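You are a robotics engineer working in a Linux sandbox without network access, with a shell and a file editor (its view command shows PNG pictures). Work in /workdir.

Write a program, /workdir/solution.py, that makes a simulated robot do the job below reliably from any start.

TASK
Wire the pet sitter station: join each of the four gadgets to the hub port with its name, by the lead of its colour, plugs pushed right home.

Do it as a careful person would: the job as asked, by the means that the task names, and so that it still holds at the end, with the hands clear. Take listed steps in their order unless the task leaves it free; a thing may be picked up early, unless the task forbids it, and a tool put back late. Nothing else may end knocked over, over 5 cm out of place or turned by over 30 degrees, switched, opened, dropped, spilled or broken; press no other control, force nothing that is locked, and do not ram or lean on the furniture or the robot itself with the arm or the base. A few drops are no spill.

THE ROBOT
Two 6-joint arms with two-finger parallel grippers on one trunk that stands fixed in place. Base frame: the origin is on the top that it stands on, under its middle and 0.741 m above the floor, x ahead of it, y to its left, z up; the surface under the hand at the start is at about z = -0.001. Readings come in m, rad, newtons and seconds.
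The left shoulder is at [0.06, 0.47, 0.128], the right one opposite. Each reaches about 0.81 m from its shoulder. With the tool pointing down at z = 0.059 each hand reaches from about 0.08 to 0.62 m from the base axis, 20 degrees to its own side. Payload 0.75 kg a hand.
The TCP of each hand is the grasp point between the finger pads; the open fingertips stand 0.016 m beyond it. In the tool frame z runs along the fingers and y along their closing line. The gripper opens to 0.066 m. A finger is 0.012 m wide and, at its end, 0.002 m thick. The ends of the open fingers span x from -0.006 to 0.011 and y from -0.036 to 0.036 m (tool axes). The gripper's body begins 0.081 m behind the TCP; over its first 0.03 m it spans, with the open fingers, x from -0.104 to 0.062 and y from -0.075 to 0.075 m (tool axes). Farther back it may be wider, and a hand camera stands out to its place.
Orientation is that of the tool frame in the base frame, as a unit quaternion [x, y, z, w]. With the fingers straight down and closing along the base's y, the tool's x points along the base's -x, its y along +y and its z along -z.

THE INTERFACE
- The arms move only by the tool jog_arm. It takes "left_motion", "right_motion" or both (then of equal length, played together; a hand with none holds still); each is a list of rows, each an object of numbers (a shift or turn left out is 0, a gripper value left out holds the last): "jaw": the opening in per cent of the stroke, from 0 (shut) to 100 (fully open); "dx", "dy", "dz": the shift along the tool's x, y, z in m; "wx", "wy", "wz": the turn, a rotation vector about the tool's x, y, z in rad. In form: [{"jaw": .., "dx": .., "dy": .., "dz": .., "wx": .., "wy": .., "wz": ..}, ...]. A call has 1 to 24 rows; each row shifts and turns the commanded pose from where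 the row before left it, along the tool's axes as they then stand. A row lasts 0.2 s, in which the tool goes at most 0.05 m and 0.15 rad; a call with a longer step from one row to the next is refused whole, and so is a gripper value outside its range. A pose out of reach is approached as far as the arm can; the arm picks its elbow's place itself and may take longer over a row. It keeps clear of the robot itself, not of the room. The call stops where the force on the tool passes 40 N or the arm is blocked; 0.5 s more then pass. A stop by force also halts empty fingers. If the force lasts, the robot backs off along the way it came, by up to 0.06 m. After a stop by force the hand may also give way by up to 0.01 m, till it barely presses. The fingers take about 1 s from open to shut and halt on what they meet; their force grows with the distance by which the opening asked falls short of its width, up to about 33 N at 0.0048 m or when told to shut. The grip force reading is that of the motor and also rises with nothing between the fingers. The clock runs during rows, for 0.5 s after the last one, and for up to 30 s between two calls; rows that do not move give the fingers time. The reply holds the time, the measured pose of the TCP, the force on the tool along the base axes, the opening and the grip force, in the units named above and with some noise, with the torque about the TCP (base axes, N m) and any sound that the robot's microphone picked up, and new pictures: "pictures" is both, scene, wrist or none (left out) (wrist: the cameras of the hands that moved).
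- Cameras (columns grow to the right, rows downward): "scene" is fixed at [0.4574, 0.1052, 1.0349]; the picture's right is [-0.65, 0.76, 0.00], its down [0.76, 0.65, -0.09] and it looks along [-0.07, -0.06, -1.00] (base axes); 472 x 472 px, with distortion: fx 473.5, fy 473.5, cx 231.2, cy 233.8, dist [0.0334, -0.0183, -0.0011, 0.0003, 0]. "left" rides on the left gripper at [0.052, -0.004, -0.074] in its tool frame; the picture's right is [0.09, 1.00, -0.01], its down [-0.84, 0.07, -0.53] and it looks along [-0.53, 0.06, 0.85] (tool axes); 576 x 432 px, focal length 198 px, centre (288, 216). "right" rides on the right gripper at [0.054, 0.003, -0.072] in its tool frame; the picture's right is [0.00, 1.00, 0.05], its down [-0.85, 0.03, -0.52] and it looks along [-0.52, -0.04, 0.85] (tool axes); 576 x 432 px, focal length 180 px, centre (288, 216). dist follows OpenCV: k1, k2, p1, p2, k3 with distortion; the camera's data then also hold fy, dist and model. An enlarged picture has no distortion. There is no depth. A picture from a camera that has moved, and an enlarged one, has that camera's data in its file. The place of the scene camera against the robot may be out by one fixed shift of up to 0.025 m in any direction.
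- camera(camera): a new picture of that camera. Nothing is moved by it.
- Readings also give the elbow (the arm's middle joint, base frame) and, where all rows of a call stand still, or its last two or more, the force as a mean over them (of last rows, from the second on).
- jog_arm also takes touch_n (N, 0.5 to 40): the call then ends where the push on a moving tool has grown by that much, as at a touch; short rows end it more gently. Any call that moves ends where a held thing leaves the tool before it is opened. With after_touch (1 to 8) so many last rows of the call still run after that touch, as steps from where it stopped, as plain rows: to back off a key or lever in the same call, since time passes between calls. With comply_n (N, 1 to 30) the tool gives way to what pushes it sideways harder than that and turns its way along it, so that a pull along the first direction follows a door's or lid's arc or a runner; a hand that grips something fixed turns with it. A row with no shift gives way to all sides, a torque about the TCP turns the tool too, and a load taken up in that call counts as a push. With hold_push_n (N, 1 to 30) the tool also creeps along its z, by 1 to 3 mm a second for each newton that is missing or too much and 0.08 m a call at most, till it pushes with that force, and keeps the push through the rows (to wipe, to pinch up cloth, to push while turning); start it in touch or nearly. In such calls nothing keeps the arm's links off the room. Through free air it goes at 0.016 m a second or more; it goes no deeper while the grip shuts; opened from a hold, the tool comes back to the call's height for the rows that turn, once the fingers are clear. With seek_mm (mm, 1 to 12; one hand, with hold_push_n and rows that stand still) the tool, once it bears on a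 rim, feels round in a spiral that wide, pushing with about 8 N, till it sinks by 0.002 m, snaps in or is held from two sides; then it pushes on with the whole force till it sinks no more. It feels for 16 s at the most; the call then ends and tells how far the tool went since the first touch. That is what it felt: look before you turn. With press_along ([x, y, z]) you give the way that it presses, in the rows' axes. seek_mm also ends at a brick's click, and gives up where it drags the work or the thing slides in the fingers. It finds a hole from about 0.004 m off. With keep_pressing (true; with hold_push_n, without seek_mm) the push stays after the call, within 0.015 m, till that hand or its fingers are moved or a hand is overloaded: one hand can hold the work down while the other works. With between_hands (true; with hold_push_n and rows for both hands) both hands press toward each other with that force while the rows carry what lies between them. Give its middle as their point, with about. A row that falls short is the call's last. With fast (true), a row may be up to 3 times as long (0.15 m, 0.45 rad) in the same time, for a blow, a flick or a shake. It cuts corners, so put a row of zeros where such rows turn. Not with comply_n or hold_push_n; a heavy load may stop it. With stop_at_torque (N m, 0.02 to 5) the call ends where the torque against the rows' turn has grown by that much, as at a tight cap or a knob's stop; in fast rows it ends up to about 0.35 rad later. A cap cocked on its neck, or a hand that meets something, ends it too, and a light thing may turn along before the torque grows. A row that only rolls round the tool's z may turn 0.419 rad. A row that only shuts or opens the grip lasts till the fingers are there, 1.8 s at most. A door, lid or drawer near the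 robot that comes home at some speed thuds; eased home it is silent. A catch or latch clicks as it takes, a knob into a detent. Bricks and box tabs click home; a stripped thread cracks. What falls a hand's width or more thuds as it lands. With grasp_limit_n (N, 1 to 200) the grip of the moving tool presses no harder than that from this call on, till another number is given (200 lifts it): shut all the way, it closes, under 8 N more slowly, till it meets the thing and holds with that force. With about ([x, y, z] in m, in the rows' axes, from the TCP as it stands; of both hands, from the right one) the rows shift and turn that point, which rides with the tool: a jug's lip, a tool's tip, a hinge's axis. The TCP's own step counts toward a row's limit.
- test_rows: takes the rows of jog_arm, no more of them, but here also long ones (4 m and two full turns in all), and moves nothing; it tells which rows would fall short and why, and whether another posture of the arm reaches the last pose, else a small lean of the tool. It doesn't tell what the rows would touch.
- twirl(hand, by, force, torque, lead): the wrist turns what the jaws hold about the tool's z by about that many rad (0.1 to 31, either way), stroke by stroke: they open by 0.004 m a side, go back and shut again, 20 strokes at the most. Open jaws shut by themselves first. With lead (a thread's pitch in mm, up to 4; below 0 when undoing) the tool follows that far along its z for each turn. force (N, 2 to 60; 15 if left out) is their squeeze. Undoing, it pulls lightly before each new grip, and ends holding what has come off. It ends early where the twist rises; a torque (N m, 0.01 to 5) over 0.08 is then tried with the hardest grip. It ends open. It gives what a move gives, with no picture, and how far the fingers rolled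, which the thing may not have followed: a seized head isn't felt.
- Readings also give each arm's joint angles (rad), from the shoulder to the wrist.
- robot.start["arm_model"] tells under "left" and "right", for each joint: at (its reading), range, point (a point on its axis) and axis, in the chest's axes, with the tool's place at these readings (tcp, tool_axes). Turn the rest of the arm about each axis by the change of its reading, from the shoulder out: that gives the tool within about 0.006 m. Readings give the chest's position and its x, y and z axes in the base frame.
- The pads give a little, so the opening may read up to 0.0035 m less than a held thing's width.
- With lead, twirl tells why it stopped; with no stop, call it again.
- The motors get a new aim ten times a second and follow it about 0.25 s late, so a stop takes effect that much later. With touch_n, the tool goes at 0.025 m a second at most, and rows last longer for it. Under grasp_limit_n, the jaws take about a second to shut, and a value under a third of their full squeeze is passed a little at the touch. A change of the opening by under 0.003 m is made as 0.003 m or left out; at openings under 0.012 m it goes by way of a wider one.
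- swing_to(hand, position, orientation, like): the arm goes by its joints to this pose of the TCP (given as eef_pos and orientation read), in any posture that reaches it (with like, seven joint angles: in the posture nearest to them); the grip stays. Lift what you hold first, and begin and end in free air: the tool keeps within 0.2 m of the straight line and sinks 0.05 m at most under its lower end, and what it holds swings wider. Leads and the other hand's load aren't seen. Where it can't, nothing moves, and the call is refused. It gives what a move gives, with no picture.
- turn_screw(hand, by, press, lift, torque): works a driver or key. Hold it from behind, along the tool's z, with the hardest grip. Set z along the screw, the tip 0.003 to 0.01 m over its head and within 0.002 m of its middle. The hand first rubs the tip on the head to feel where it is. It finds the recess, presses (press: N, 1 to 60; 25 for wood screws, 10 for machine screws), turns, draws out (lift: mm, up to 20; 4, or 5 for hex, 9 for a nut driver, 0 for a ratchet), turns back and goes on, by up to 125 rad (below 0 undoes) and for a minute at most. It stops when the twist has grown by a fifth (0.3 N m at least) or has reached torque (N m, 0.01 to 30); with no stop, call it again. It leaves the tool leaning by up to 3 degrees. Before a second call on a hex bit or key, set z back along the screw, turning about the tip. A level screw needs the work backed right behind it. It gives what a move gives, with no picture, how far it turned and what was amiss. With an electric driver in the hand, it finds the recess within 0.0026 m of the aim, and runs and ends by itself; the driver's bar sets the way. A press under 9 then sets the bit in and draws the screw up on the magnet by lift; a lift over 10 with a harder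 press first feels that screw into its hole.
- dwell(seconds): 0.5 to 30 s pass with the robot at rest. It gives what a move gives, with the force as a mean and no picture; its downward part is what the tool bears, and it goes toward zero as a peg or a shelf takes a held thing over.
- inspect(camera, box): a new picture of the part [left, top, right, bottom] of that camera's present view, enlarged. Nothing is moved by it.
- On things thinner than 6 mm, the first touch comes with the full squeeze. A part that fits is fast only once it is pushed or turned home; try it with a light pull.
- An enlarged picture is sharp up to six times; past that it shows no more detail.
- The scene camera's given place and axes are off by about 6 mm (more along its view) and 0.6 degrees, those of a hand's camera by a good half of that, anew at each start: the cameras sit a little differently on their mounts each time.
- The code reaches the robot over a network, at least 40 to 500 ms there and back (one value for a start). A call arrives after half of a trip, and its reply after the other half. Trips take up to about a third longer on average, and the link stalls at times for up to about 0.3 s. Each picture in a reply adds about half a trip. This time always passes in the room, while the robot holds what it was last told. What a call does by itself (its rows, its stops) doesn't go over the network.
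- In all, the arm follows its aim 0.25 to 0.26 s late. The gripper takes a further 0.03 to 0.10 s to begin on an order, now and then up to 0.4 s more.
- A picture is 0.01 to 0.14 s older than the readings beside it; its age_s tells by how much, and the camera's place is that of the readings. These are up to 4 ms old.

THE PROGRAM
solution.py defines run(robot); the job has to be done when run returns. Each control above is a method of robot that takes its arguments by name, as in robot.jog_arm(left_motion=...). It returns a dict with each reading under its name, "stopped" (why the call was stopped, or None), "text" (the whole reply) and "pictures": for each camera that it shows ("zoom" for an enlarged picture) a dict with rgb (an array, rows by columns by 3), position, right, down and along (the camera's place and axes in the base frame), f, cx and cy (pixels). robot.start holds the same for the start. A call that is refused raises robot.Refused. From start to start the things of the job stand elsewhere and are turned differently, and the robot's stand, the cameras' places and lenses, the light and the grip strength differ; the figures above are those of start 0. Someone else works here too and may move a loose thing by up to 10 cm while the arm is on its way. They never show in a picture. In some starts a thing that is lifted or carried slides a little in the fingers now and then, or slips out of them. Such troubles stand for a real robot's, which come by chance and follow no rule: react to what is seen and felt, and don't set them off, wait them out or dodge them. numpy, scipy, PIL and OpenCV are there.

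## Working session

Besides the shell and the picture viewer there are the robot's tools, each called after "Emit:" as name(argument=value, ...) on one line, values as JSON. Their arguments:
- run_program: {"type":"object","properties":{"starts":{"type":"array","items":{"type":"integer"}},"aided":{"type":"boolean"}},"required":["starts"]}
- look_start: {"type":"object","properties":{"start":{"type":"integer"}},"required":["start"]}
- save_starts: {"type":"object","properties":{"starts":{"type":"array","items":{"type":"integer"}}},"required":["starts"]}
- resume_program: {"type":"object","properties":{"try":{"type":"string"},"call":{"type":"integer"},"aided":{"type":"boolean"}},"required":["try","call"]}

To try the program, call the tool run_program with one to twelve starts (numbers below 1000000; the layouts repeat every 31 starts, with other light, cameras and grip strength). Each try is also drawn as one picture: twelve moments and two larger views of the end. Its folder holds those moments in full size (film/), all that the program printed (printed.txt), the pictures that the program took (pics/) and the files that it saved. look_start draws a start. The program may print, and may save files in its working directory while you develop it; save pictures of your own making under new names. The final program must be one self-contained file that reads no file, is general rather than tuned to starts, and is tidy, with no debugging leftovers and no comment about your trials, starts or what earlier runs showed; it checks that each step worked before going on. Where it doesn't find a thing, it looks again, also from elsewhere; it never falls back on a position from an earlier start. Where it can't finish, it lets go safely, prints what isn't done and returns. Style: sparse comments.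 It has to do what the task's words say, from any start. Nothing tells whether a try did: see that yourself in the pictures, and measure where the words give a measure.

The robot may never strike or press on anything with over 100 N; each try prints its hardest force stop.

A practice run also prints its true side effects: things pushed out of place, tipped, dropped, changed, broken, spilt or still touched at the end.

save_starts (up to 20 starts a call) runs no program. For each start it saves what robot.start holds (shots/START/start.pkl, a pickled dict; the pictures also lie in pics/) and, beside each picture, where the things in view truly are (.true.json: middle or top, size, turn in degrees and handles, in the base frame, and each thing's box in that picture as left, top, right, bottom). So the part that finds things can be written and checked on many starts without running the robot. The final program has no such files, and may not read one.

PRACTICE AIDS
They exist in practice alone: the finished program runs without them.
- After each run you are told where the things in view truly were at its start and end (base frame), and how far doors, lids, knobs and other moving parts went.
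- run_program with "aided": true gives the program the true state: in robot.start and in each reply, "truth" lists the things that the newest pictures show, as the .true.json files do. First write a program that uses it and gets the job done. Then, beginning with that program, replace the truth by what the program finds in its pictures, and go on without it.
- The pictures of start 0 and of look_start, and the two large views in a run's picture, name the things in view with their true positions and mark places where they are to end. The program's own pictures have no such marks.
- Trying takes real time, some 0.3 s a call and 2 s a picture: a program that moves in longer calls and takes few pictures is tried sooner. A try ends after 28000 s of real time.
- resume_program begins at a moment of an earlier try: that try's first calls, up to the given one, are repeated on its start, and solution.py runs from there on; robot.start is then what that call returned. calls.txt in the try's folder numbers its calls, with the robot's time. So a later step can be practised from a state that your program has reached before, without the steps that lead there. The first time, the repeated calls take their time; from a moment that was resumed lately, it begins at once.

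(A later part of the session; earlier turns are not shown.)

```bash
cd /workdir && cat p/5hand.py p/rec.py p/x1.py p/x2.py; cat u2.py ed.py a14.py lg show.py
```

```text
# ---------------------------------------------------------------- one arm with its camera

class Hand:
    """Poses are true ones: the readings, set right by what the hand's camera last saw."""
    STROKE = 0.066
    STIFFNESS = np.array([81, 250, 250, 53, 82, 20])
    FRICTION = np.array([0.004, 0.011, 0.008, 0.003, 0.003, 0.004])
    SAG = np.array([0, -0.008, 0, 0, 0, 0])

    def __init__(self, robot, name):
        self.robot, self.name, self.side = robot, name, SIDE[name]
        self.note(robot.start)
        self.aim = joints(self.side, self.read)
        self.lag = self.SAG + np.outer((-1, 1), self.FRICTION)
        self.lens = View(robot.start['pictures'][name])
        self.given_mount = inv(self.read) @ self.lens.pose
        self.mount = fit_mount(self.lens, self.given_mount, self.opening)
        self.offset, self.tilt = np.zeros(3), np.eye(4)

    def note(self, reply):
        self.read = shift(*reply[self.name + '_eef_pos'])
        self.read[:3, :3] = Rotation.from_quat(reply[self.name + '_orientation']).as_matrix()
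        self.force = np.array(reply.get(self.name + '_mean force', reply[self.name + '_wrist_force']))
        self.opening = reply[self.name + '_width']

    @property
    def angles(self):
        return joints(self.side, self.read)

    @property
    def pose(self):
        T = self.tilt @ self.read
        T[:3, 3] = self.read[:3, 3] + self.offset
        return T

    def seen_at(self, T):
        self.offset = T[:3, 3] - self.read[:3, 3]
        self.tilt = spin(rotvec(T @ inv(self.read)))

    def reading_for(self, T):
        R = inv(self.tilt) @ T
        R[..., :3, 3] = T[..., :3, 3] - self.offset
        return R

    def angles_for(self, T):
        return joints(self.side, within_reach(self.side, self.reading_for(T)))

    def play(self, aims, opening=None, **options):
        """Command these joint angles in turn, at least one row for each."""
        rows = []
        for aim in np.clip(aims, LOW, HIGH):
            for count in itertools.count(1):
                path = forward(self.side, np.linspace(self.aim, aim, count + 1))
                steps = inv(path[:-1]) @ path[1:]
                if norm(steps[:, :3, 3], axis=1).max() < 0.04 and norm(rotvec(steps), axis=1).max() < 0.145:
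                    break
            for step in np.c_[steps[:, :3, 3], rotvec(steps)].tolist():
                rows.append(dict(zip(('dx', 'dy', 'dz', 'wx', 'wy', 'wz'), step)))
            self.aim = aim
        if opening is not None:
            rows[0]['jaw'] = float(np.clip(100 * opening / self.STROKE, 0, 100))
        for i in range(0, len(rows), 24):
            reply = self.robot.jog_arm(**{self.name + '_motion': rows[i:i + 24]}, **options)
            self.note(reply)
            if reply['stopped'] or 'out of reach' in reply['text']:
                self.aim = self.angles
                raise Setback(f"{self.name} arm stopped: {reply['stopped'] or 'out of reach'}")
        return reply

    def follow(self, path, opening=None):
        """Take the joints along a path, each aimed ahead by what its friction holds it back."""
        at, aim, aims = self.angles, self.aim, []
        start, way = at, np.zeros(6, int)
        for q in path:
            moving = abs(q - at) > 0.0005
            way = np.where(moving, q > at, way)
            lag = self.lag[way, range(6)]
            if not aims:
                aims.append(np.where(moving, at + lag, aim))
            aim, at = np.where(moving, q + lag, aim), np.where(moving, q, at)
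            aims.append(aim)
        self.play(aims + [aim] * 2, opening)
        lag = np.clip(self.aim - self.angles, -0.04, 0.04)
        for j in np.flatnonzero((self.angles - start) * (2 * way - 1) > 0.002):
            self.lag[way[j], j] += 0.5 * (lag[j] - self.lag[way[j], j])

    def move(self, *goals, pace=0.03, opening=None):
        """Straight lines through the goals, pace metres to a row."""
        path, at, roll = [], self.pose, self.aim[5]
        for goal in goals:
            step = inv(at) @ goal
            count = int(max(norm(step[:3, 3]) / pace, norm(rotvec(step)) / 0.12)) + 1
            for t in np.arange(1, count + 1) / count:
                q = self.angles_for(blend(at, goal, t))
                roll = q[5] = np.unwrap([roll, q[5]])[1]
                path.append(q)
            at = goal
        self.follow(path, opening)

    def settle(self, goal, tolerance, pace=0.01):
        for _ in range(5):
            self.move(goal, pace=pace)
            if norm(self.pose[:3, 3] - goal[:3, 3]) < tolerance:
                break

    def jaws(self, opening):
        self.play([self.aim] * 2, opening)

    def strain(self, force):
        """How far the soft joints must be aimed past their places for the tool to exert a force."""
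        return jacobian(self.side, self.angles).T @ force / self.STIFFNESS

    def look(self, points=None):
        """A picture with the fingers masked; given points, one enlarged around them."""
        if points is None:
            view = View(self.robot.camera(camera=self.name)['pictures'][self.name])
        else:
            uv = self.lens.pixels(inv(self.pose @ self.mount), points)
            low = np.clip(uv.min(0), 0, self.lens.size - 40)
            high = np.clip(uv.max(0), low + 40, self.lens.size)
            view = View(self.robot.inspect(camera=self.name, box=np.r_[low, high].astype(int).tolist())['pictures']['zoom'])
        self.read = view.pose @ inv(self.given_mount)
        view.hide(inv(self.mount), finger_parts(self.opening), view.focal / 130 + 1)
        return view
import pickle
np.set_printoptions(precision=1,suppress=True,linewidth=200)
def six(T): return np.r_[T[:3,3]/MM,rotvec(T)/DEG].round(1)
class Rec:
    def __init__(s,robot): s.r=robot; s.start=robot.start; s.Refused=robot.Refused; s.log=[('start',{},robot.start,None)]; s.hands=[]; s.f=open('log.txt','w')
    def __getattr__(s,n):
        def f(**k):
            r=getattr(s.r,n)(**k); s.log.append((n,k,r,{h.name:dict(aim=h.aim.copy(),mount=h.mount,opening=h.opening) for h in s.hands}))
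            for l in r['text'].split('\n'):
                if any(w in l for w in ('sound','heard','click','thud','mic')): s.say('   SOUND',l)
            return r
        return f
    def say(s,*a): print('%d'%(len(s.log)-1),*a,file=s.f,flush=True)
    def save(s): pickle.dump(s.log,open('log.pkl','wb'))
def grip(pitch,back,depth=0.0055):
    return shift(back,0,-depth)@turn('y',-pitch)@turn('x',np.pi)@shift(-0.0036,0,-0.0156)
def run(robot):
    robot=Rec(robot); say=robot.say
    st=[t for t in robot.start['truth'] if t['name'].startswith('pet')][0]; s=st['size'][0]/0.636
    S=shift(*st['centre'][:2],st['foot_top_z'][0])@turn('z',(st['yaw']-90)*DEG)@shift(0.0447*s)
    H={h:Hand(robot,h) for h in SIDE}; robot.hands=list(H.values()); PARK=np.array([0.3,-0.3,1.6,0,1.8,-2.2])
    def tr(name,near=None):
        for n,k,r,_ in robot.log[::-1]:
            t=[t for t in r.get('truth',[]) if t['name'].startswith(name)]
            if t: return min(t,key=lambda t:0 if near is None else norm(np.array(t['centre'])-near))
    def locate(a,v,y,sp,within):
        g=inv(a.pose@a.mount)@S; T,q=fit_face(v,g,s,y,sp,within); P=shift(0,y,0.04)
        if q>0.6: a.seen_at(S@inv(T)@inv(a.mount))
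        return '%.2f %s'%(q,six(inv(g@P)@T@P))
    try:
        for a in H.values(): a.follow([PARK])
        T0=robot.camera(camera='scene')['truth']
        for h,c,near,py,hy in JOBS:
            a=H[h]; b=H['left' if h=='right' else 'right']; say('=====',h,c,py)
            t=min([t for t in T0 if t['name']==c+' plug'],key=lambda t:abs(apply(inv(S),t['centre'])[1]-near*MM))
            P=shift(*t['centre'][:2],S[2,3]+0.007*s)@turn('z',(t['yaw']-90)*DEG)@shift(-(42-TIP_LENGTH[c])/2000*s); y=(inv(S)@P)[1,3]
            a.follow([a.angles_for(S@shift(0.1,y,0.2)@turn('x',np.pi))],0.066); a.move(S@shift(0.09,y,0.07)@turn('x',np.pi))
            say('face',locate(a,a.look(),y,spread_of(8,3),25))
            G=grip(-8*DEG,0.023,0.004); tl=TIP_LENGTH[c]*MM*s
            a.move(shift(z=0.03)@P@G,opening=0.036)
            for dz in (0.018,0):
                v=a.look(apply(P,box([-30,60],[-30,30],[0])*MM)); g=inv(a.pose@a.mount)@P; T,q=fit_plug(v,g,s,c,spread_of([6,6,3],[1,1,6]),15); say('plug %.2f'%q,six(inv(g)@T)); P=a.pose@a.mount@T
                a.settle(shift(z=dz)@P@G,0.001); say(' at',six(inv(shift(z=dz)@P@G)@a.pose),a.force)
            a.jaws(0); say('grip',a.opening); held=inv(G)
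            a.move(shift(z=0.035)@a.pose,pace=0.015)
            Port=S@shift(0,py*MM*s,PORT_Z*MM*s)
            a.move(Port@shift(tl+0.03)@inv(held),pace=0.02)
            say('face',locate(a,a.look(),py*MM*s,spread_of(4,1.5),12))
            top=(114 if hy<-120 else 68)*MM*s
            B=S@shift(-0.04,hy*MM*s,top)@turn('x',b.side*30*DEG)@turn('z',b.side*90*DEG+np.pi)@turn('x',np.pi)@turn('z',np.pi*0.8*b.side)@shift(z=-0.0156)
            b.follow([b.angles_for(shift(z=0.13)@B)],0); b.move(shift(z=0.025)@B); f0=b.force
            for i in range(16):
                b.play([b.aim+b.angles_for(shift(z=-0.004)@b.pose)-b.angles])
                if b.force[2]-f0[2]>6: break
            for i in range(3):
                b.play([b.aim+b.strain(0.8*(b.force-[0,0,28]))]*3)
            say(' hold',six(inv(S)@b.pose)[:3],b.force,(b.aim-b.angles)*1000)
            def check(tag):
                nonlocal held
                v=a.look(np.vstack([apply(Port,box([0],[-20,20],[-20,27])*MM),apply(a.pose@held,box([0,44],[-10,10],[0])*MM)]))
                g=inv(a.mount)@held; T,q=fit_plug(v,g,s,c,spread_of([3,1,3],[2,5,2]),5); held=a.mount@T
                v.hide(T,plug_parts(c,s),v.per_mm(T,np.zeros(3))); f=locate(a,v,py*MM*s,spread_of(2,0.5),8)
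                E=inv(Port)@a.pose@held@shift(-tl); t=tr(c+' plug',a.pose[:3,3]); u=tr('pet')
                robot.log[-1][2]['pictures']['zoom'].update(TP=T,TS=inv(a.pose@a.mount)@S,col=c)
                say(tag,'tip',six(E),'F',a.force,'held %.2f'%q,six(G@held),'face',f,'true',(apply(inv(Port),t['centre'])/MM-[(42+TIP_LENGTH[c])/2*s,0,0]).round(),t['yaw'],t['tilt'],'st',np.round((np.array(u['centre'])-st['centre'])*1000)[:2],u['yaw']-st['yaw'])
                return E
            for gap in (0.02,0.01,0.003):
                check('#gap'); goal=Port@shift(tl+gap)@inv(held); a.move(goal,pace=0.005); say('#land',six(inv(Port)@a.pose@held@shift(-tl-gap)))
            check('gap'); free=a.force
            a.move(Port@shift(tl-0.003)@inv(held),pace=0.003); E=check('touch')
            for F in (3,6,8,10,12,14,16,18,20,22,24):
                e=apply(E,[tl+0.022,0,0]); want=free+Port[:3,:3]@np.r_[F,np.clip(e[1:]*1500,-4,4)]
                aim=a.aim+a.strain(0.9*(a.force-want)); d=norm(forward(a.side,aim)[:3,3]-a.read[:3,3])
                try: a.play([(aim+a.aim)/2]+[aim]*4)
                except Setback as x: say(x,d); break
                E=check('push %d %d'%(F,d*1000))
                if norm(a.force)>30 or E[0,3]<-tl+0.0007: break
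            a.play(np.linspace(a.aim,a.angles+a.SAG,4)); check('relax')
            a.jaws(0.032); held0=held; check('open')
            a.move(shift(0.01,0,0.05)@a.pose,pace=0.015); a.look()
            b.play(np.linspace(b.aim,b.angles+b.SAG,4)); b.move(shift(z=0.13)@b.pose); b.follow([PARK])
            a.move(shift(0.0,0,0.1)@a.pose); a.follow([PARK])
    finally: robot.save()
JOBS=[('left','red',200,165,60),('right','green',-250,-69,80),('left','black',-20,23,-168),('left','blue',170,-23,-168)]
def run(robot):
    robot=Rec(robot)
    H={h:Hand(robot,h) for h in SIDE}; robot.hands=list(H.values()); PARK=np.array([-0.3,-0.4,1.7,0,1.8,-2.2])
    try:
        for h,a in H.items():
            a.follow([PARK]); T=forward(a.side,PARK)
            r=robot.swing_to(hand=h,position=T[:3,3].tolist(),orientation=Rotation.from_matrix(T[:3,:3]).as_quat().tolist(),like=np.insert(PARK,2,0).tolist()); robot.say(r['time'],robot.log[-2][2]['time'],r[h+'_joint angles'],robot.log[-2][2][h+'_joint angles'])
        sc=Scene(robot); sc.survey([])
    finally: robot.save()
import glob,json,pickle,time,sys
for _f in sorted(glob.glob('/workdir/p/[1-8]*.py')): exec(compile(open(_f).read(),_f,'exec'))
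from mont import mont
np.set_printoptions(precision=3,suppress=True,linewidth=200)
def load(d): return pickle.load(open(glob.glob(f'/workdir/runs/{d}/log.pkl')[0],'rb'))
def truth(i):
    t=json.load(open(f'/workdir/shots/{i}/pics/000_scene.true.json'))['things']
    st=[x for x in t if x['name'].startswith('pet')][0]; s=st['size'][0]/0.636
    return shift(*st['centre'][:2],st['foot_top_z'][0])@turn('z',(st['yaw']-90)*DEG)@shift(0.0447*s), s, t
def six(T): return np.r_[T[:3,3]/MM,rotvec(T)/DEG].round(1)
def dots(im,v,T,P,col=(0,255,255),k=1):
    for u in ((v.pixels(T,P)+0.5)*k-0.5).round().astype(int):
        if 0<=u[0]<im.shape[1] and 0<=u[1]<im.shape[0]: im[u[1],u[0]]=col
    return im
def poly(im,v,T,Ps,col=(0,255,255),k=1,hull=False):
    for p in Ps:
        if apply(T,p)[:,2].min()<0.02: continue
        h=np.clip(((v.pixels(T,p)+0.5)*k-0.5)*8,-1e6,1e6).round().astype(np.int32)
        cv2.polylines(im,[cv2.convexHull(h) if hull else h],True,col,1,cv2.LINE_AA,3)
    return im
def bgr(v): return np.ascontiguousarray(v.rgb[...,::-1].astype('u1'))
def plot(series,w=300,h=220,title='',line=True):
    im=np.full((h,w,3),255,'u1'); X=np.concatenate([s[0] for s in series]); Y=np.concatenate([s[1] for s in series])
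    x0,x1,y0,y1=X.min(),X.max(),Y.min(),Y.max()
    for (x,y),c in zip(series,[(255,0,0),(0,0,255),(0,150,0),(0,0,0),(200,0,200),(0,160,200)]*9):
        p=np.c_[10+(np.array(x)-x0)/(x1-x0+1e-9)*(w-20),h-15-(np.array(y)-y0)/(y1-y0+1e-9)*(h-35)].round().astype('i4')
        if line: cv2.polylines(im,[p],False,c,1,cv2.LINE_AA)
        for q in p: cv2.circle(im,tuple(map(int,q)),2,c,-1)
    cv2.putText(im,'%s x[%.3g,%.3g] y[%.3g,%.3g]'%(title,x0,x1,y0,y1),(2,12),0,0.4,(0,0,0)); return im
def sub(f,a,b):
    f='/workdir/p/'+f; s=open(f).read(); assert s.count(a)>=1,(f,a); open(f,'w').write(s.replace(a,b))
def between(f,a,b,new):
    f='/workdir/p/'+f; s=open(f).read(); i=s.index(a); j=s.index(b,i) if b else len(s); open(f,'w').write(s[:i]+new+s[j:])
from u2 import *
class Fake:
    def __init__(s,L): s.start=L[0][2]; s.z=[r for n,k,r,t in L if n=='inspect' and k['camera']=='scene']
    def inspect(s,**k): return s.z.pop(0)
ims=[]
for d in sorted(glob.glob('runs/'+sys.argv[1]+'_*'),key=lambda d:int(d.split('start')[1])):
    i=int(d.split('start')[1]); L=load(d[5:]); f=Fake(L); S,s,t=truth(i%31)
    if d[5:8]=='006': f.z.insert(0,dict(pictures=dict(zoom=[r for n,k,r,_ in L if n=='camera'][0]['pictures']['scene'])))
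    sc=Scene(f); t0=time.time()
    try: sc.survey([])
    except Exception as e: print(i,'FAIL',repr(e)); continue
    im=np.ascontiguousarray(sc.rgb[...,::-1].astype('u1')); err=[]
    for c in COLOURS:
        for p in sc.cables[c]: im[int(round(p[0]*1000)),int(round(p[1]*1000))+500]=dict(red=(255,0,255),green=(0,255,0),blue=(255,255,0),black=(255,255,255))[c]
        for P in sc.loose[c]:
            for part in plug_parts(c,sc.scale): cv2.polylines(im,[cv2.convexHull((apply(P,part)[:,1::-1]*1000+(500,0)).round().astype('i4'))],True,(0,255,255),1)
            m=apply(P,[(42-TIP_LENGTH[c])/2000*s,0,0]); tt=min([x for x in t if x['name']==c+' plug'] or [None],key=lambda x:x and norm(apply(inv(S),x['centre'])-m))
            if tt and norm(apply(inv(S),tt['centre'])-m)<0.03: err.append(np.r_[(m-apply(inv(S),tt['centre']))[:2]*1000,(heading(S@P)/DEG+90-tt['yaw']+180)%360-180])
    print(i,'%.1fs q%.2f ds%.3f'%(time.time()-t0,sc.q[0],sc.scale-s),six(inv(S)@sc.station)[[0,1,2,5]],(sc.q[1][7:]*[1e3,1e3,57]).round(1),sum(map(len,sc.loose.values())),np.abs(err).max(0).round(1),'min',min(x[1] if len(x)>1 else 0 for x in sc.scores),'3rd',max(x[2] if len(x)>2 else 0 for x in sc.scores))
    cv2.putText(im,str(i),(5,25),0,0.9,(255,255,255),2); ims.append(im)
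pickle.dump(ims,open('v/ims.pkl','wb')); mont(ims[:12],2,'v/m.png',950)
#!/bin/bash
for r in "$@"; do echo "## $r"; cat /workdir/runs/$r/log.txt | tr -s ' ' | sed 's/\[ /[/g; s/ \]/]/g; s/\. / /g; s/\.\]/]/g; s/-0 /0 /g'; done
from u2 import *
run=sys.argv[1]; L=load(run); s=truth(int(run.split('start')[1])%31)[1]; ims=[]
for i in map(int,sys.argv[2:]):
    while not L[i][2].get('pictures'): i+=1
    for name,c in L[i][2]['pictures'].items():
        v=View(c); im=bgr(v); s=c.get('s',s)
        if 'TS' in c: poly(im,v,c['TS'],sum([port_marks(a,b,s) for a,b in PORTS],[]))
        if 'TP' in c: poly(im,v,c['TP'],plug_parts(c['col'],s),(255,255,0),hull=True)
        cv2.putText(im,str(i),(5,25),0,0.9,(255,255,255),2); ims.append(cv2.copyMakeBorder(im,0,0,0,max(0,im.shape[0]*4//3-im.shape[1]),0))
mont(ims,min(4,len(ims)),'v/m.png',440)
```

View /workdir/start0/pics/000_scene.png

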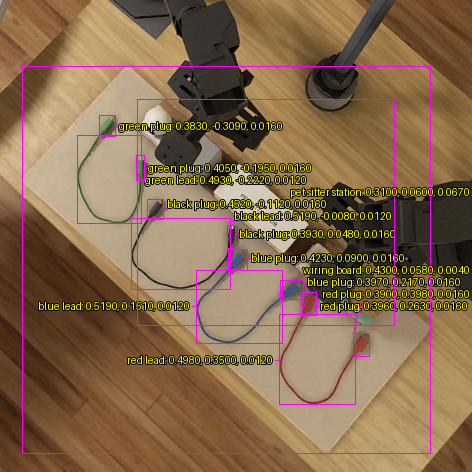

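```bash
cd /workdir && cat p/[1-8]*.py p/rec.py p/x2.py > solution.py && python3 -c "import solution" && echo ok
```

```text
ok
```

Emit:
run_program(starts=[2,7,9,10,12,13,17,18,19,27,21,5], aided=true)

```text
start 2: the program ran to its end; ended at 12 s after 8 calls; force stops 0; side effects: none; picture: runs/012_start2/film.png
truly, at the start (base frame, m): green lead middle [0.625, -0.3, 0.007]; green plug middle [0.555, -0.402, 0.011], turned 97.0 degrees; green plug middle [0.498, -0.197, 0.011], turned 58.0 degrees; black lead middle [0.608, -0.031, 0.007]; black plug middle [0.526, -0.097, 0.011], turned 113.0 degrees; black plug middle [0.483, 0.027, 0.011], turned 91.0 degrees; blue lead middle [0.584, 0.104, 0.007]; blue plug middle [0.485, 0.044, 0.011], turned 94.0 degrees; blue plug middle [0.474, 0.119, 0.011], turned 105.0 degrees; red lead middle [0.536, 0.306, 0.007]; red plug middle [0.502, 0.194, 0.011], turned 79.0 degrees; red plug middle [0.393, 0.405, 0.011], turned 76.0 degrees; pet sitter station middle [0.373, 0.003, 0.059], turned 94.0 degrees; wiring board middle [0.493, 0.012, -0.001], turned 94.0 degrees
truly, at the end (base frame, m): green lead middle [0.625, -0.3, 0.007]; green plug middle [0.555, -0.402, 0.011], turned 97.0 degrees; green plug middle [0.498, -0.197, 0.011], turned 58.0 degrees; black lead middle [0.608, -0.031, 0.007]; black plug middle [0.526, -0.097, 0.011], turned 113.0 degrees; black plug middle [0.483, 0.027, 0.011], turned 91.0 degrees; blue lead middle [0.584, 0.104, 0.007]; blue plug middle [0.485, 0.044, 0.011], turned 94.0 degrees; blue plug middle [0.474, 0.119, 0.011], turned 105.0 degrees; red lead middle [0.536, 0.306, 0.007]; red plug middle [0.502, 0.194, 0.011], turned 79.0 degrees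; red plug middle [0.393, 0.405, 0.011], turned 76.0 degrees

start 7: the program ran to its end; ended at 14 s after 8 calls; force stops 0; side effects: none; picture: runs/012_start7/film.png
truly, at the start (base frame, m): green lead middle [0.527, -0.246, 0.005]; green plug middle [0.401, -0.27, 0.009], turned 44.0 degrees; green plug middle [0.467, -0.196, 0.009], turned 104.0 degrees; black lead middle [0.531, -0.047, 0.005]; black plug middle [0.404, -0.071, 0.009], turned 85.0 degrees; black plug middle [0.446, -0.001, 0.009], turned 92.0 degrees; blue lead middle [0.469, 0.202, 0.005]; blue plug middle [0.374, 0.074, 0.009], turned 156.0 degrees; blue plug middle [0.39, 0.264, 0.009], turned 112.0 degrees; red lead middle [0.531, 0.327, 0.005]; red plug middle [0.398, 0.295, 0.009], turned 90.0 degrees; red plug middle [0.463, 0.42, 0.009], turned 72.0 degrees; pet sitter station middle [0.285, 0.058, 0.059], turned 91.0 degrees; wiring board middle [0.405, 0.06, -0.002], turned 91.0 degrees
truly, at the end (base frame, m): green lead middle [0.527, -0.246, 0.005]; green plug middle [0.401, -0.27, 0.009], turned 44.0 degrees; green plug middle [0.467, -0.196, 0.009], turned 104.0 degrees; black lead middle [0.531, -0.047, 0.005]; black plug middle [0.404, -0.071, 0.009], turned 85.0 degrees; black plug middle [0.446, -0.001, 0.009], turned 92.0 degrees; blue lead middle [0.469, 0.202, 0.005]; blue plug middle [0.374, 0.074, 0.009], turned 156.0 degrees; blue plug middle [0.39, 0.264, 0.009], turned 112.0 degrees; red lead middle [0.531, 0.327, 0.005]; red plug middle [0.398, 0.295, 0.009], turned 90.0 degrees; red plug middle [0.463, 0.42, 0.009], turned 72.0 degrees

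start 9: the program ran to its end; ended at 14 s after 8 calls; force stops 0; side effects: none; picture: runs/012_start9/film.png
truly, at the start (base frame, m): green lead middle [0.676, -0.176, 0.004]; green plug middle [0.551, -0.227, 0.008], turned 75.0 degrees; green plug middle [0.592, -0.103, 0.008], turned 86.0 degrees; black lead middle [0.607, 0.026, 0.004]; black plug middle [0.522, -0.023, 0.008], turned 56.0 degrees; black plug middle [0.499, 0.128, 0.008], turned 80.0 degrees; blue lead middle [0.549, 0.259, 0.004]; blue plug middle [0.488, 0.148, 0.008], turned 104.0 degrees; blue plug middle [0.444, 0.269, 0.008], turned 163.0 degrees; red lead middle [0.567, 0.463, 0.003]; red plug middle [0.475, 0.364, 0.008], turned 161.0 degrees; red plug middle [0.488, 0.503, 0.008], turned 109.0 degrees; pet sitter station middle [0.384, 0.096, 0.06], turned 100.0 degrees; wiring board middle [0.502, 0.118, -0.004], turned 100.0 degrees
truly, at the end (base frame, m): green lead middle [0.676, -0.176, 0.004]; green plug middle [0.551, -0.227, 0.008], turned 75.0 degrees; green plug middle [0.592, -0.103, 0.008], turned 86.0 degrees; black lead middle [0.607, 0.026, 0.004]; black plug middle [0.522, -0.023, 0.008], turned 56.0 degrees; black plug middle [0.499, 0.128, 0.008], turned 80.0 degrees; blue lead middle [0.549, 0.259, 0.004]; blue plug middle [0.488, 0.148, 0.008], turned 104.0 degrees; blue plug middle [0.444, 0.269, 0.008], turned 163.0 degrees; red lead middle [0.567, 0.463, 0.003]; red plug middle [0.475, 0.364, 0.008], turned 161.0 degrees; red plug middle [0.488, 0.503, 0.008], turned 109.0 degrees

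start 10: the program ran to its end; ended at 11 s after 8 calls; force stops 0; side effects: none; picture: runs/012_start10/film.png
truly, at the start (base frame, m): green lead middle [0.542, -0.204, 0.011]; green plug middle [0.467, -0.296, 0.015], turned 94.0 degrees; green plug middle [0.423, -0.197, 0.015], turned 121.0 degrees; black lead middle [0.508, -0.005, 0.011]; black plug middle [0.386, -0.051, 0.015], turned 95.0 degrees; black plug middle [0.421, 0.072, 0.015], turned 77.0 degrees; blue lead middle [0.532, 0.205, 0.011]; blue plug middle [0.438, 0.129, 0.015], turned 132.0 degrees; blue plug middle [0.421, 0.244, 0.015], turned 87.0 degrees; red lead middle [0.53, 0.378, 0.011]; red plug middle [0.409, 0.276, 0.015], turned 124.0 degrees; red plug middle [0.452, 0.455, 0.015], turned 97.0 degrees; pet sitter station middle [0.281, 0.068, 0.066], turned 91.0 degrees; wiring board middle [0.401, 0.07, 0.004], turned 91.0 degrees
truly, at the end (base frame, m): green lead middle [0.542, -0.204, 0.011]; green plug middle [0.467, -0.296, 0.015], turned 94.0 degrees; green plug middle [0.423, -0.197, 0.015], turned 121.0 degrees; black lead middle [0.508, -0.005, 0.011]; black plug middle [0.386, -0.051, 0.015], turned 95.0 degrees; black plug middle [0.421, 0.072, 0.015], turned 77.0 degrees; blue lead middle [0.532, 0.205, 0.011]; blue plug middle [0.438, 0.129, 0.015], turned 132.0 degrees; blue plug middle [0.421, 0.244, 0.015], turned 87.0 degrees; red lead middle [0.53, 0.378, 0.011]; red plug middle [0.409, 0.276, 0.015], turned 124.0 degrees; red plug middle [0.452, 0.455, 0.015], turned 97.0 degrees; tea towel middle [0.659, -0.694, 0.141], its own corners [[0.827, -0.805, 0.139], [0.826, -0.8, 0.141], [0.819, -0.802, 0.142], [0.814, -0.801,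 0.144]], 27% lying open

start 12: the program ran to its end; ended at 12 s after 8 calls; force stops 0; side effects: none; picture: runs/012_start12/film.png
truly, at the start (base frame, m): green lead middle [0.581, -0.202, 0.012]; green plug middle [0.471, -0.304, 0.016], turned 90.0 degrees; green plug middle [0.49, -0.122, 0.016], turned 108.0 degrees; black lead middle [0.507, -0.021, 0.012]; black plug middle [0.408, -0.048, 0.016], turned 56.0 degrees; black plug middle [0.414, 0.016, 0.016], turned 119.0 degrees; blue lead middle [0.509, 0.228, 0.012]; blue plug middle [0.416, 0.101, 0.016], turned 112.0 degrees; blue plug middle [0.409, 0.302, 0.016], turned 114.0 degrees; red lead middle [0.475, 0.44, 0.012]; red plug middle [0.405, 0.33, 0.016], turned 102.0 degrees; red plug middle [0.363, 0.467, 0.016], turned 138.0 degrees; pet sitter station middle [0.323, 0.081, 0.066], turned 98.0 degrees; wiring board middle [0.442, 0.098, 0.004], turned 98.0 degrees
truly, at the end (base frame, m): green lead middle [0.581, -0.202, 0.012]; green plug middle [0.471, -0.304, 0.016], turned 90.0 degrees; green plug middle [0.49, -0.122, 0.016], turned 108.0 degrees; black lead middle [0.507, -0.021, 0.012]; black plug middle [0.408, -0.048, 0.016], turned 56.0 degrees; black plug middle [0.414, 0.016, 0.016], turned 119.0 degrees; blue lead middle [0.509, 0.228, 0.012]; blue plug middle [0.416, 0.101, 0.016], turned 112.0 degrees; blue plug middle [0.409, 0.302, 0.016], turned 114.0 degrees; red lead middle [0.475, 0.44, 0.012]; red plug middle [0.405, 0.33, 0.016], turned 102.0 degrees; red plug middle [0.363, 0.467, 0.016], turned 138.0 degrees

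start 13: the program ran to its end; ended at 14 s after 8 calls; force stops 0; side effects: none; picture: runs/012_start13/film.png
truly, at the start (base frame, m): green lead middle [0.456, -0.302, 0.004]; green plug middle [0.334, -0.365, 0.008], turned 76.0 degrees; green plug middle [0.376, -0.25, 0.008], turned 116.0 degrees; black lead middle [0.436, -0.016, 0.005]; black plug middle [0.34, -0.125, 0.008], turned 115.0 degrees; black plug middle [0.337, 0.041, 0.008], turned 115.0 degrees; blue lead middle [0.445, 0.12, 0.004]; blue plug middle [0.365, 0.026, 0.008], turned 88.0 degrees; blue plug middle [0.325, 0.191, 0.008], turned 102.0 degrees; red lead middle [0.47, 0.311, 0.004]; red plug middle [0.335, 0.266, 0.008], turned 96.0 degrees; red plug middle [0.399, 0.378, 0.008], turned 86.0 degrees; pet sitter station middle [0.235, 0.034, 0.057], turned 85.0 degrees; wiring board middle [0.354, 0.024, -0.003], turned 85.0 degrees
truly, at the end (base frame, m): green lead middle [0.456, -0.302, 0.004]; green plug middle [0.334, -0.365, 0.008], turned 76.0 degrees; green plug middle [0.376, -0.25, 0.008], turned 116.0 degrees; black lead middle [0.436, -0.016, 0.005]; black plug middle [0.34, -0.125, 0.008], turned 115.0 degrees; black plug middle [0.337, 0.041, 0.008], turned 115.0 degrees; blue lead middle [0.445, 0.12, 0.004]; blue plug middle [0.365, 0.026, 0.008], turned 88.0 degrees; blue plug middle [0.325, 0.191, 0.008], turned 102.0 degrees; red lead middle [0.47, 0.311, 0.004]; red plug middle [0.335, 0.266, 0.008], turned 96.0 degrees; red plug middle [0.399, 0.378, 0.008], turned 86.0 degrees; tea towel middle [0.5, -0.751, 0.134], its own corners [[0.658, -0.877, 0.132], [0.656, -0.873, 0.134], [0.65, -0.873, 0.135], [0.645, -0.873, 0.137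]], 27% lying open

start 17: the program ran to its end; ended at 13 s after 8 calls; force stops 0; side effects: none; picture: runs/012_start17/film.png
truly, at the start (base frame, m): green lead middle [0.594, -0.263, 0.004]; green plug middle [0.455, -0.307, 0.009], turned 97.0 degrees; green plug middle [0.518, -0.224, 0.009], turned 84.0 degrees; black lead middle [0.644, -0.04, 0.004]; black plug middle [0.556, -0.12, 0.009], turned 60.0 degrees; black plug middle [0.539, 0.048, 0.009], turned 96.0 degrees; blue lead middle [0.655, 0.144, 0.004]; blue plug middle [0.542, 0.085, 0.009], turned 63.0 degrees; blue plug middle [0.573, 0.26, 0.009], turned 73.0 degrees; red lead middle [0.625, 0.391, 0.004]; red plug middle [0.552, 0.3, 0.009], turned 115.0 degrees; red plug middle [0.492, 0.441, 0.009], turned 78.0 degrees; pet sitter station middle [0.405, 0.071, 0.061], turned 90.0 degrees; wiring board middle [0.525, 0.07, -0.003], turned 90.0 degrees
truly, at the end (base frame, m): green lead middle [0.594, -0.263, 0.004]; green plug middle [0.455, -0.307, 0.009], turned 97.0 degrees; green plug middle [0.518, -0.224, 0.009], turned 84.0 degrees; black lead middle [0.644, -0.04, 0.004]; black plug middle [0.556, -0.12, 0.009], turned 60.0 degrees; black plug middle [0.539, 0.048, 0.009], turned 96.0 degrees; blue lead middle [0.655, 0.144, 0.004]; blue plug middle [0.542, 0.085, 0.009], turned 63.0 degrees; blue plug middle [0.573, 0.26, 0.009], turned 73.0 degrees; red lead middle [0.625, 0.391, 0.004]; red plug middle [0.552, 0.3, 0.009], turned 115.0 degrees; red plug middle [0.492, 0.441, 0.009], turned 78.0 degrees

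start 18: the program ran to its end; ended at 12 s after 8 calls; force stops 0; side effects: none; picture: runs/012_start18/film.png
truly, at the start (base frame, m): green lead middle [0.516, -0.218, 0.003]; green plug middle [0.428, -0.33, 0.007], turned 134.0 degrees; green plug middle [0.419, -0.193, 0.007], turned 137.0 degrees; black lead middle [0.561, -0.124, 0.005]; black plug middle [0.46, -0.11, 0.008], turned 36.0 degrees; black plug middle [0.503, -0.005, 0.007], turned 39.0 degrees; blue lead middle [0.573, 0.09, 0.003]; blue plug middle [0.447, 0.028, 0.007], turned 99.0 degrees; blue plug middle [0.487, 0.181, 0.007], turned 70.0 degrees; red lead middle [0.572, 0.292, 0.003]; red plug middle [0.47, 0.239, 0.007], turned 74.0 degrees; red plug middle [0.472, 0.394, 0.007], turned 61.0 degrees; pet sitter station middle [0.365, 0.039, 0.057], turned 87.0 degrees; wiring board middle [0.484, 0.033, -0.004], turned 87.0 degrees
truly, at the end (base frame, m): green lead middle [0.516, -0.218, 0.003]; green plug middle [0.428, -0.33, 0.007], turned 134.0 degrees; green plug middle [0.419, -0.193, 0.007], turned 137.0 degrees; black lead middle [0.561, -0.124, 0.005]; black plug middle [0.46, -0.11, 0.008], turned 36.0 degrees; black plug middle [0.503, -0.005, 0.007], turned 39.0 degrees; blue lead middle [0.573, 0.09, 0.003]; blue plug middle [0.447, 0.028, 0.007], turned 99.0 degrees; blue plug middle [0.487, 0.181, 0.007], turned 70.0 degrees; red lead middle [0.572, 0.292, 0.003]; red plug middle [0.47, 0.239, 0.007], turned 74.0 degrees; red plug middle [0.472, 0.394, 0.007], turned 61.0 degrees

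start 19: the program ran to its end; ended at 11 s after 8 calls; force stops 0; side effects: none; picture: runs/012_start19/film.png
truly, at the start (base frame, m): green lead middle [0.65, -0.223, 0.004]; green plug middle [0.588, -0.318, 0.008], turned 149.0 degrees; green plug middle [0.528, -0.232, 0.008], turned 120.0 degrees; black lead middle [0.615, -0.061, 0.004]; black plug middle [0.523, -0.118, 0.008], turned 57.0 degrees; black plug middle [0.515, -0.022, 0.008], turned 124.0 degrees; blue lead middle [0.689, 0.159, 0.003]; blue plug middle [0.586, 0.075, 0.008], turned 100.0 degrees; blue plug middle [0.578, 0.22, 0.008], turned 87.0 degrees; red lead middle [0.584, 0.355, 0.004]; red plug middle [0.508, 0.268, 0.008], turned 105.0 degrees; red plug middle [0.453, 0.426, 0.008], turned 74.0 degrees; pet sitter station middle [0.43, 0.026, 0.059], turned 94.0 degrees; wiring board middle [0.55, 0.034, -0.004], turned 94.0 degrees
truly, at the end (base frame, m): green lead middle [0.65, -0.223, 0.004]; green plug middle [0.588, -0.318, 0.008], turned 149.0 degrees; green plug middle [0.528, -0.232, 0.008], turned 120.0 degrees; black lead middle [0.615, -0.061, 0.004]; black plug middle [0.523, -0.118, 0.008], turned 57.0 degrees; black plug middle [0.515, -0.022, 0.008], turned 124.0 degrees; blue lead middle [0.689, 0.159, 0.003]; blue plug middle [0.586, 0.075, 0.008], turned 100.0 degrees; blue plug middle [0.578, 0.22, 0.008], turned 87.0 degrees; red lead middle [0.584, 0.355, 0.004]; red plug middle [0.508, 0.268, 0.008], turned 105.0 degrees; red plug middle [0.453, 0.426, 0.008], turned 74.0 degrees

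start 27: the program ran to its end; ended at 11 s after 8 calls; force stops 0; side effects: none; picture: runs/012_start27/film.png
truly, at the start (base frame, m): green lead middle [0.705, -0.255, 0.01]; green plug middle [0.616, -0.335, 0.014], turned 65.0 degrees; green plug middle [0.603, -0.185, 0.014], turned 123.0 degrees; black lead middle [0.627, -0.027, 0.01]; black plug middle [0.525, -0.14, 0.014], turned 117.0 degrees; black plug middle [0.574, -0.03, 0.014], turned 159.0 degrees; blue lead middle [0.624, 0.105, 0.012]; blue plug middle [0.538, 0.028, 0.015], turned 63.0 degrees; blue plug middle [0.516, 0.218, 0.014], turned 66.0 degrees; red lead middle [0.556, 0.386, 0.01]; red plug middle [0.509, 0.261, 0.014], turned 141.0 degrees; red plug middle [0.432, 0.418, 0.014], turned 134.0 degrees; pet sitter station middle [0.411, 0.009, 0.063], turned 101.0 degrees; wiring board middle [0.529, 0.031, 0.002], turned 101.0 degrees
truly, at the end (base frame, m): green lead middle [0.705, -0.255, 0.01]; green plug middle [0.616, -0.335, 0.014], turned 65.0 degrees; green plug middle [0.603, -0.185, 0.014], turned 123.0 degrees; black lead middle [0.627, -0.027, 0.01]; black plug middle [0.525, -0.14, 0.014], turned 117.0 degrees; black plug middle [0.574, -0.03, 0.014], turned 159.0 degrees; blue lead middle [0.624, 0.105, 0.012]; blue plug middle [0.538, 0.028, 0.015], turned 63.0 degrees; blue plug middle [0.516, 0.218, 0.014], turned 66.0 degrees; red lead middle [0.556, 0.386, 0.01]; red plug middle [0.509, 0.261, 0.014], turned 141.0 degrees; red plug middle [0.432, 0.418, 0.014], turned 134.0 degrees

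start 21: the program ran to its end; ended at 13 s after 8 calls; force stops 0; side effects: none; picture: runs/012_start21/film.png
truly, at the start (base frame, m): green lead middle [0.592, -0.254, 0.011]; green plug middle [0.492, -0.27, 0.015], turned 64.0 degrees; green plug middle [0.483, -0.208, 0.015], turned 105.0 degrees; black lead middle [0.631, -0.032, 0.011]; black plug middle [0.546, -0.085, 0.015], turned 61.0 degrees; black plug middle [0.519, 0.057, 0.015], turned 90.0 degrees; blue lead middle [0.605, 0.161, 0.011]; blue plug middle [0.514, 0.089, 0.015], turned 90.0 degrees; blue plug middle [0.502, 0.174, 0.015], turned 136.0 degrees; red lead middle [0.576, 0.404, 0.011]; red plug middle [0.505, 0.253, 0.015], turned 148.0 degrees; red plug middle [0.489, 0.445, 0.015], turned 142.0 degrees; pet sitter station middle [0.401, 0.057, 0.067], turned 90.0 degrees; wiring board middle [0.521, 0.057, 0.003], turned 90.0 degrees
truly, at the end (base frame, m): green lead middle [0.592, -0.254, 0.011]; green plug middle [0.492, -0.27, 0.015], turned 64.0 degrees; green plug middle [0.483, -0.208, 0.015], turned 105.0 degrees; black lead middle [0.631, -0.032, 0.011]; black plug middle [0.546, -0.085, 0.015], turned 61.0 degrees; black plug middle [0.519, 0.057, 0.015], turned 90.0 degrees; blue lead middle [0.605, 0.161, 0.011]; blue plug middle [0.514, 0.089, 0.015], turned 90.0 degrees; blue plug middle [0.502, 0.174, 0.015], turned 136.0 degrees; red lead middle [0.576, 0.404, 0.011]; red plug middle [0.505, 0.253, 0.015], turned 148.0 degrees; red plug middle [0.489, 0.445, 0.015], turned 142.0 degrees

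start 5: the program ran to its end; ended at 12 s after 8 calls; force stops 0; side effects: none; picture: runs/012_start5/film.png
truly, at the start (base frame, m): green lead middle [0.591, -0.271, 0.01]; green plug middle [0.49, -0.259, 0.014], turned 29.0 degrees; green plug middle [0.514, -0.183, 0.014], turned 70.0 degrees; black lead middle [0.565, -0.053, 0.01]; black plug middle [0.5, -0.091, 0.014], turned 49.0 degrees; black plug middle [0.441, -0.002, 0.014], turned 113.0 degrees; blue lead middle [0.523, 0.182, 0.01]; blue plug middle [0.422, 0.045, 0.014], turned 139.0 degrees; blue plug middle [0.439, 0.267, 0.014], turned 90.0 degrees; red lead middle [0.523, 0.35, 0.01]; red plug middle [0.404, 0.295, 0.014], turned 96.0 degrees; red plug middle [0.432, 0.423, 0.014], turned 73.0 degrees; pet sitter station middle [0.323, 0.058, 0.063], turned 93.0 degrees; wiring board middle [0.443, 0.064, 0.002], turned 93.0 degrees
truly, at the end (base frame, m): green lead middle [0.591, -0.271, 0.01]; green plug middle [0.49, -0.259, 0.014], turned 29.0 degrees; green plug middle [0.514, -0.183, 0.014], turned 70.0 degrees; black lead middle [0.565, -0.053, 0.01]; black plug middle [0.5, -0.091, 0.014], turned 49.0 degrees; black plug middle [0.441, -0.002, 0.014], turned 113.0 degrees; blue lead middle [0.523, 0.182, 0.01]; blue plug middle [0.422, 0.045, 0.014], turned 139.0 degrees; blue plug middle [0.439, 0.267, 0.014], turned 90.0 degrees; red lead middle [0.523, 0.35, 0.01]; red plug middle [0.404, 0.295, 0.014], turned 96.0 degrees; red plug middle [0.432, 0.423, 0.014], turned 73.0 degrees
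```

```bash
cd /workdir && python3 a14.py 012; ./lg 012_start2 012_start19
```

```text
2 2.4s q0.94 ds-0.005 [12.9  0.3  0.   0.1] [ 1.8 -0.1  0. ] 5 [2.8 1.6 1. ] min 0.88 3rd 0.99
5 2.2s q0.93 ds-0.006 [-11.2   7.7  -3.   -0. ] [ 1.1 -0.4 -0. ] 7 [3.1 1.1 3. ] min 0.9 3rd 1.21
7 2.2s q0.93 ds-0.006 [ 9.6  2.5  1.  -0.7] [1.3 0.2 0. ] 5 [1. 1. 3.] min 0.84 3rd 1.39
9 2.3s q0.94 ds-0.005 [-2.6  4.   3.   0.2] [-0.7 -0.6  0. ] 6 [1.5 3.2 6. ] min 0.89 3rd 1.16
10 2.4s q0.92 ds0.067 [-36.6 -33.7  -5.    0.2] [22.5 31.6  0.4] 5 [10.1 21.2  1. ] min 0.87 3rd 1.5
12 2.2s q0.90 ds0.004 [ 6.3  5.3 -5.   0. ] [3.7 4.1 0.1] 3 [1.2 4.5 0.5] min 0.88 3rd 1.13
13 2.2s q0.94 ds-0.004 [-2.2 -4.3  2.  -0.1] [ 1.7 -0.2  0. ] 8 [1.4 1.9 3. ] min 0.92 3rd 1.13
17 2.2s q0.92 ds-0.007 [ 4.2  0.4  2.  -0.9] [-1.1  0.5  0. ] 3 [3.1 1.4 1.2] min 0.67 3rd 1.4
18 2.2s q0.89 ds-0.005 [-8.2 -5.9  3.  -0.3] [1.  0.5 0. ] 5 [1.5 2.5 2. ] min 0.87 3rd 0.96
19 2.2s q0.94 ds-0.007 [-1.5  0.9  3.   0.2] [0.1 0.2 0.1] 5 [1.6 0.9 4. ] min 0.8 3rd 1.2
21 2.3s q0.92 ds-0.008 [ 3.3  5.3 -4.  -0.1] [-1.1  0.3 -0. ] 6 [1.9 1.2 4. ] min 0.89 3rd 1.42
27 2.4s q0.97 ds-0.007 [-8.1  8.9 -3.   0.3] [1.7 0.5 0. ] 4 [1.3 0.8 2. ] min 0.75 3rd 0.92
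## 012_start2
2 5.1 4.2 [-0.302, -0.4, 0.0, 1.709, -0.002, 1.801, -2.206] [-0.319, -0.414, 0.0, 1.709, 0.017, 1.801, -2.211]
4 10.2 9.2 [-0.304, -0.4, 0.0, 1.717, -0.003, 1.801, -2.204] [-0.321, -0.415, 0.0, 1.717, 0.017, 1.798, -2.217]
## 012_start19
2 4.9 4.1 [-0.307, -0.401, 0.0, 1.709, 0.002, 1.799, -2.204] [-0.323, -0.405, 0.0, 1.707, 0.023, 1.798, -2.213]
4 9.8 9.1 [-0.304, -0.401, 0.0, 1.707, 0.002, 1.798, -2.204] [-0.332, -0.408, 0.0, 1.707, 0.021, 1.799, -2.224]
```

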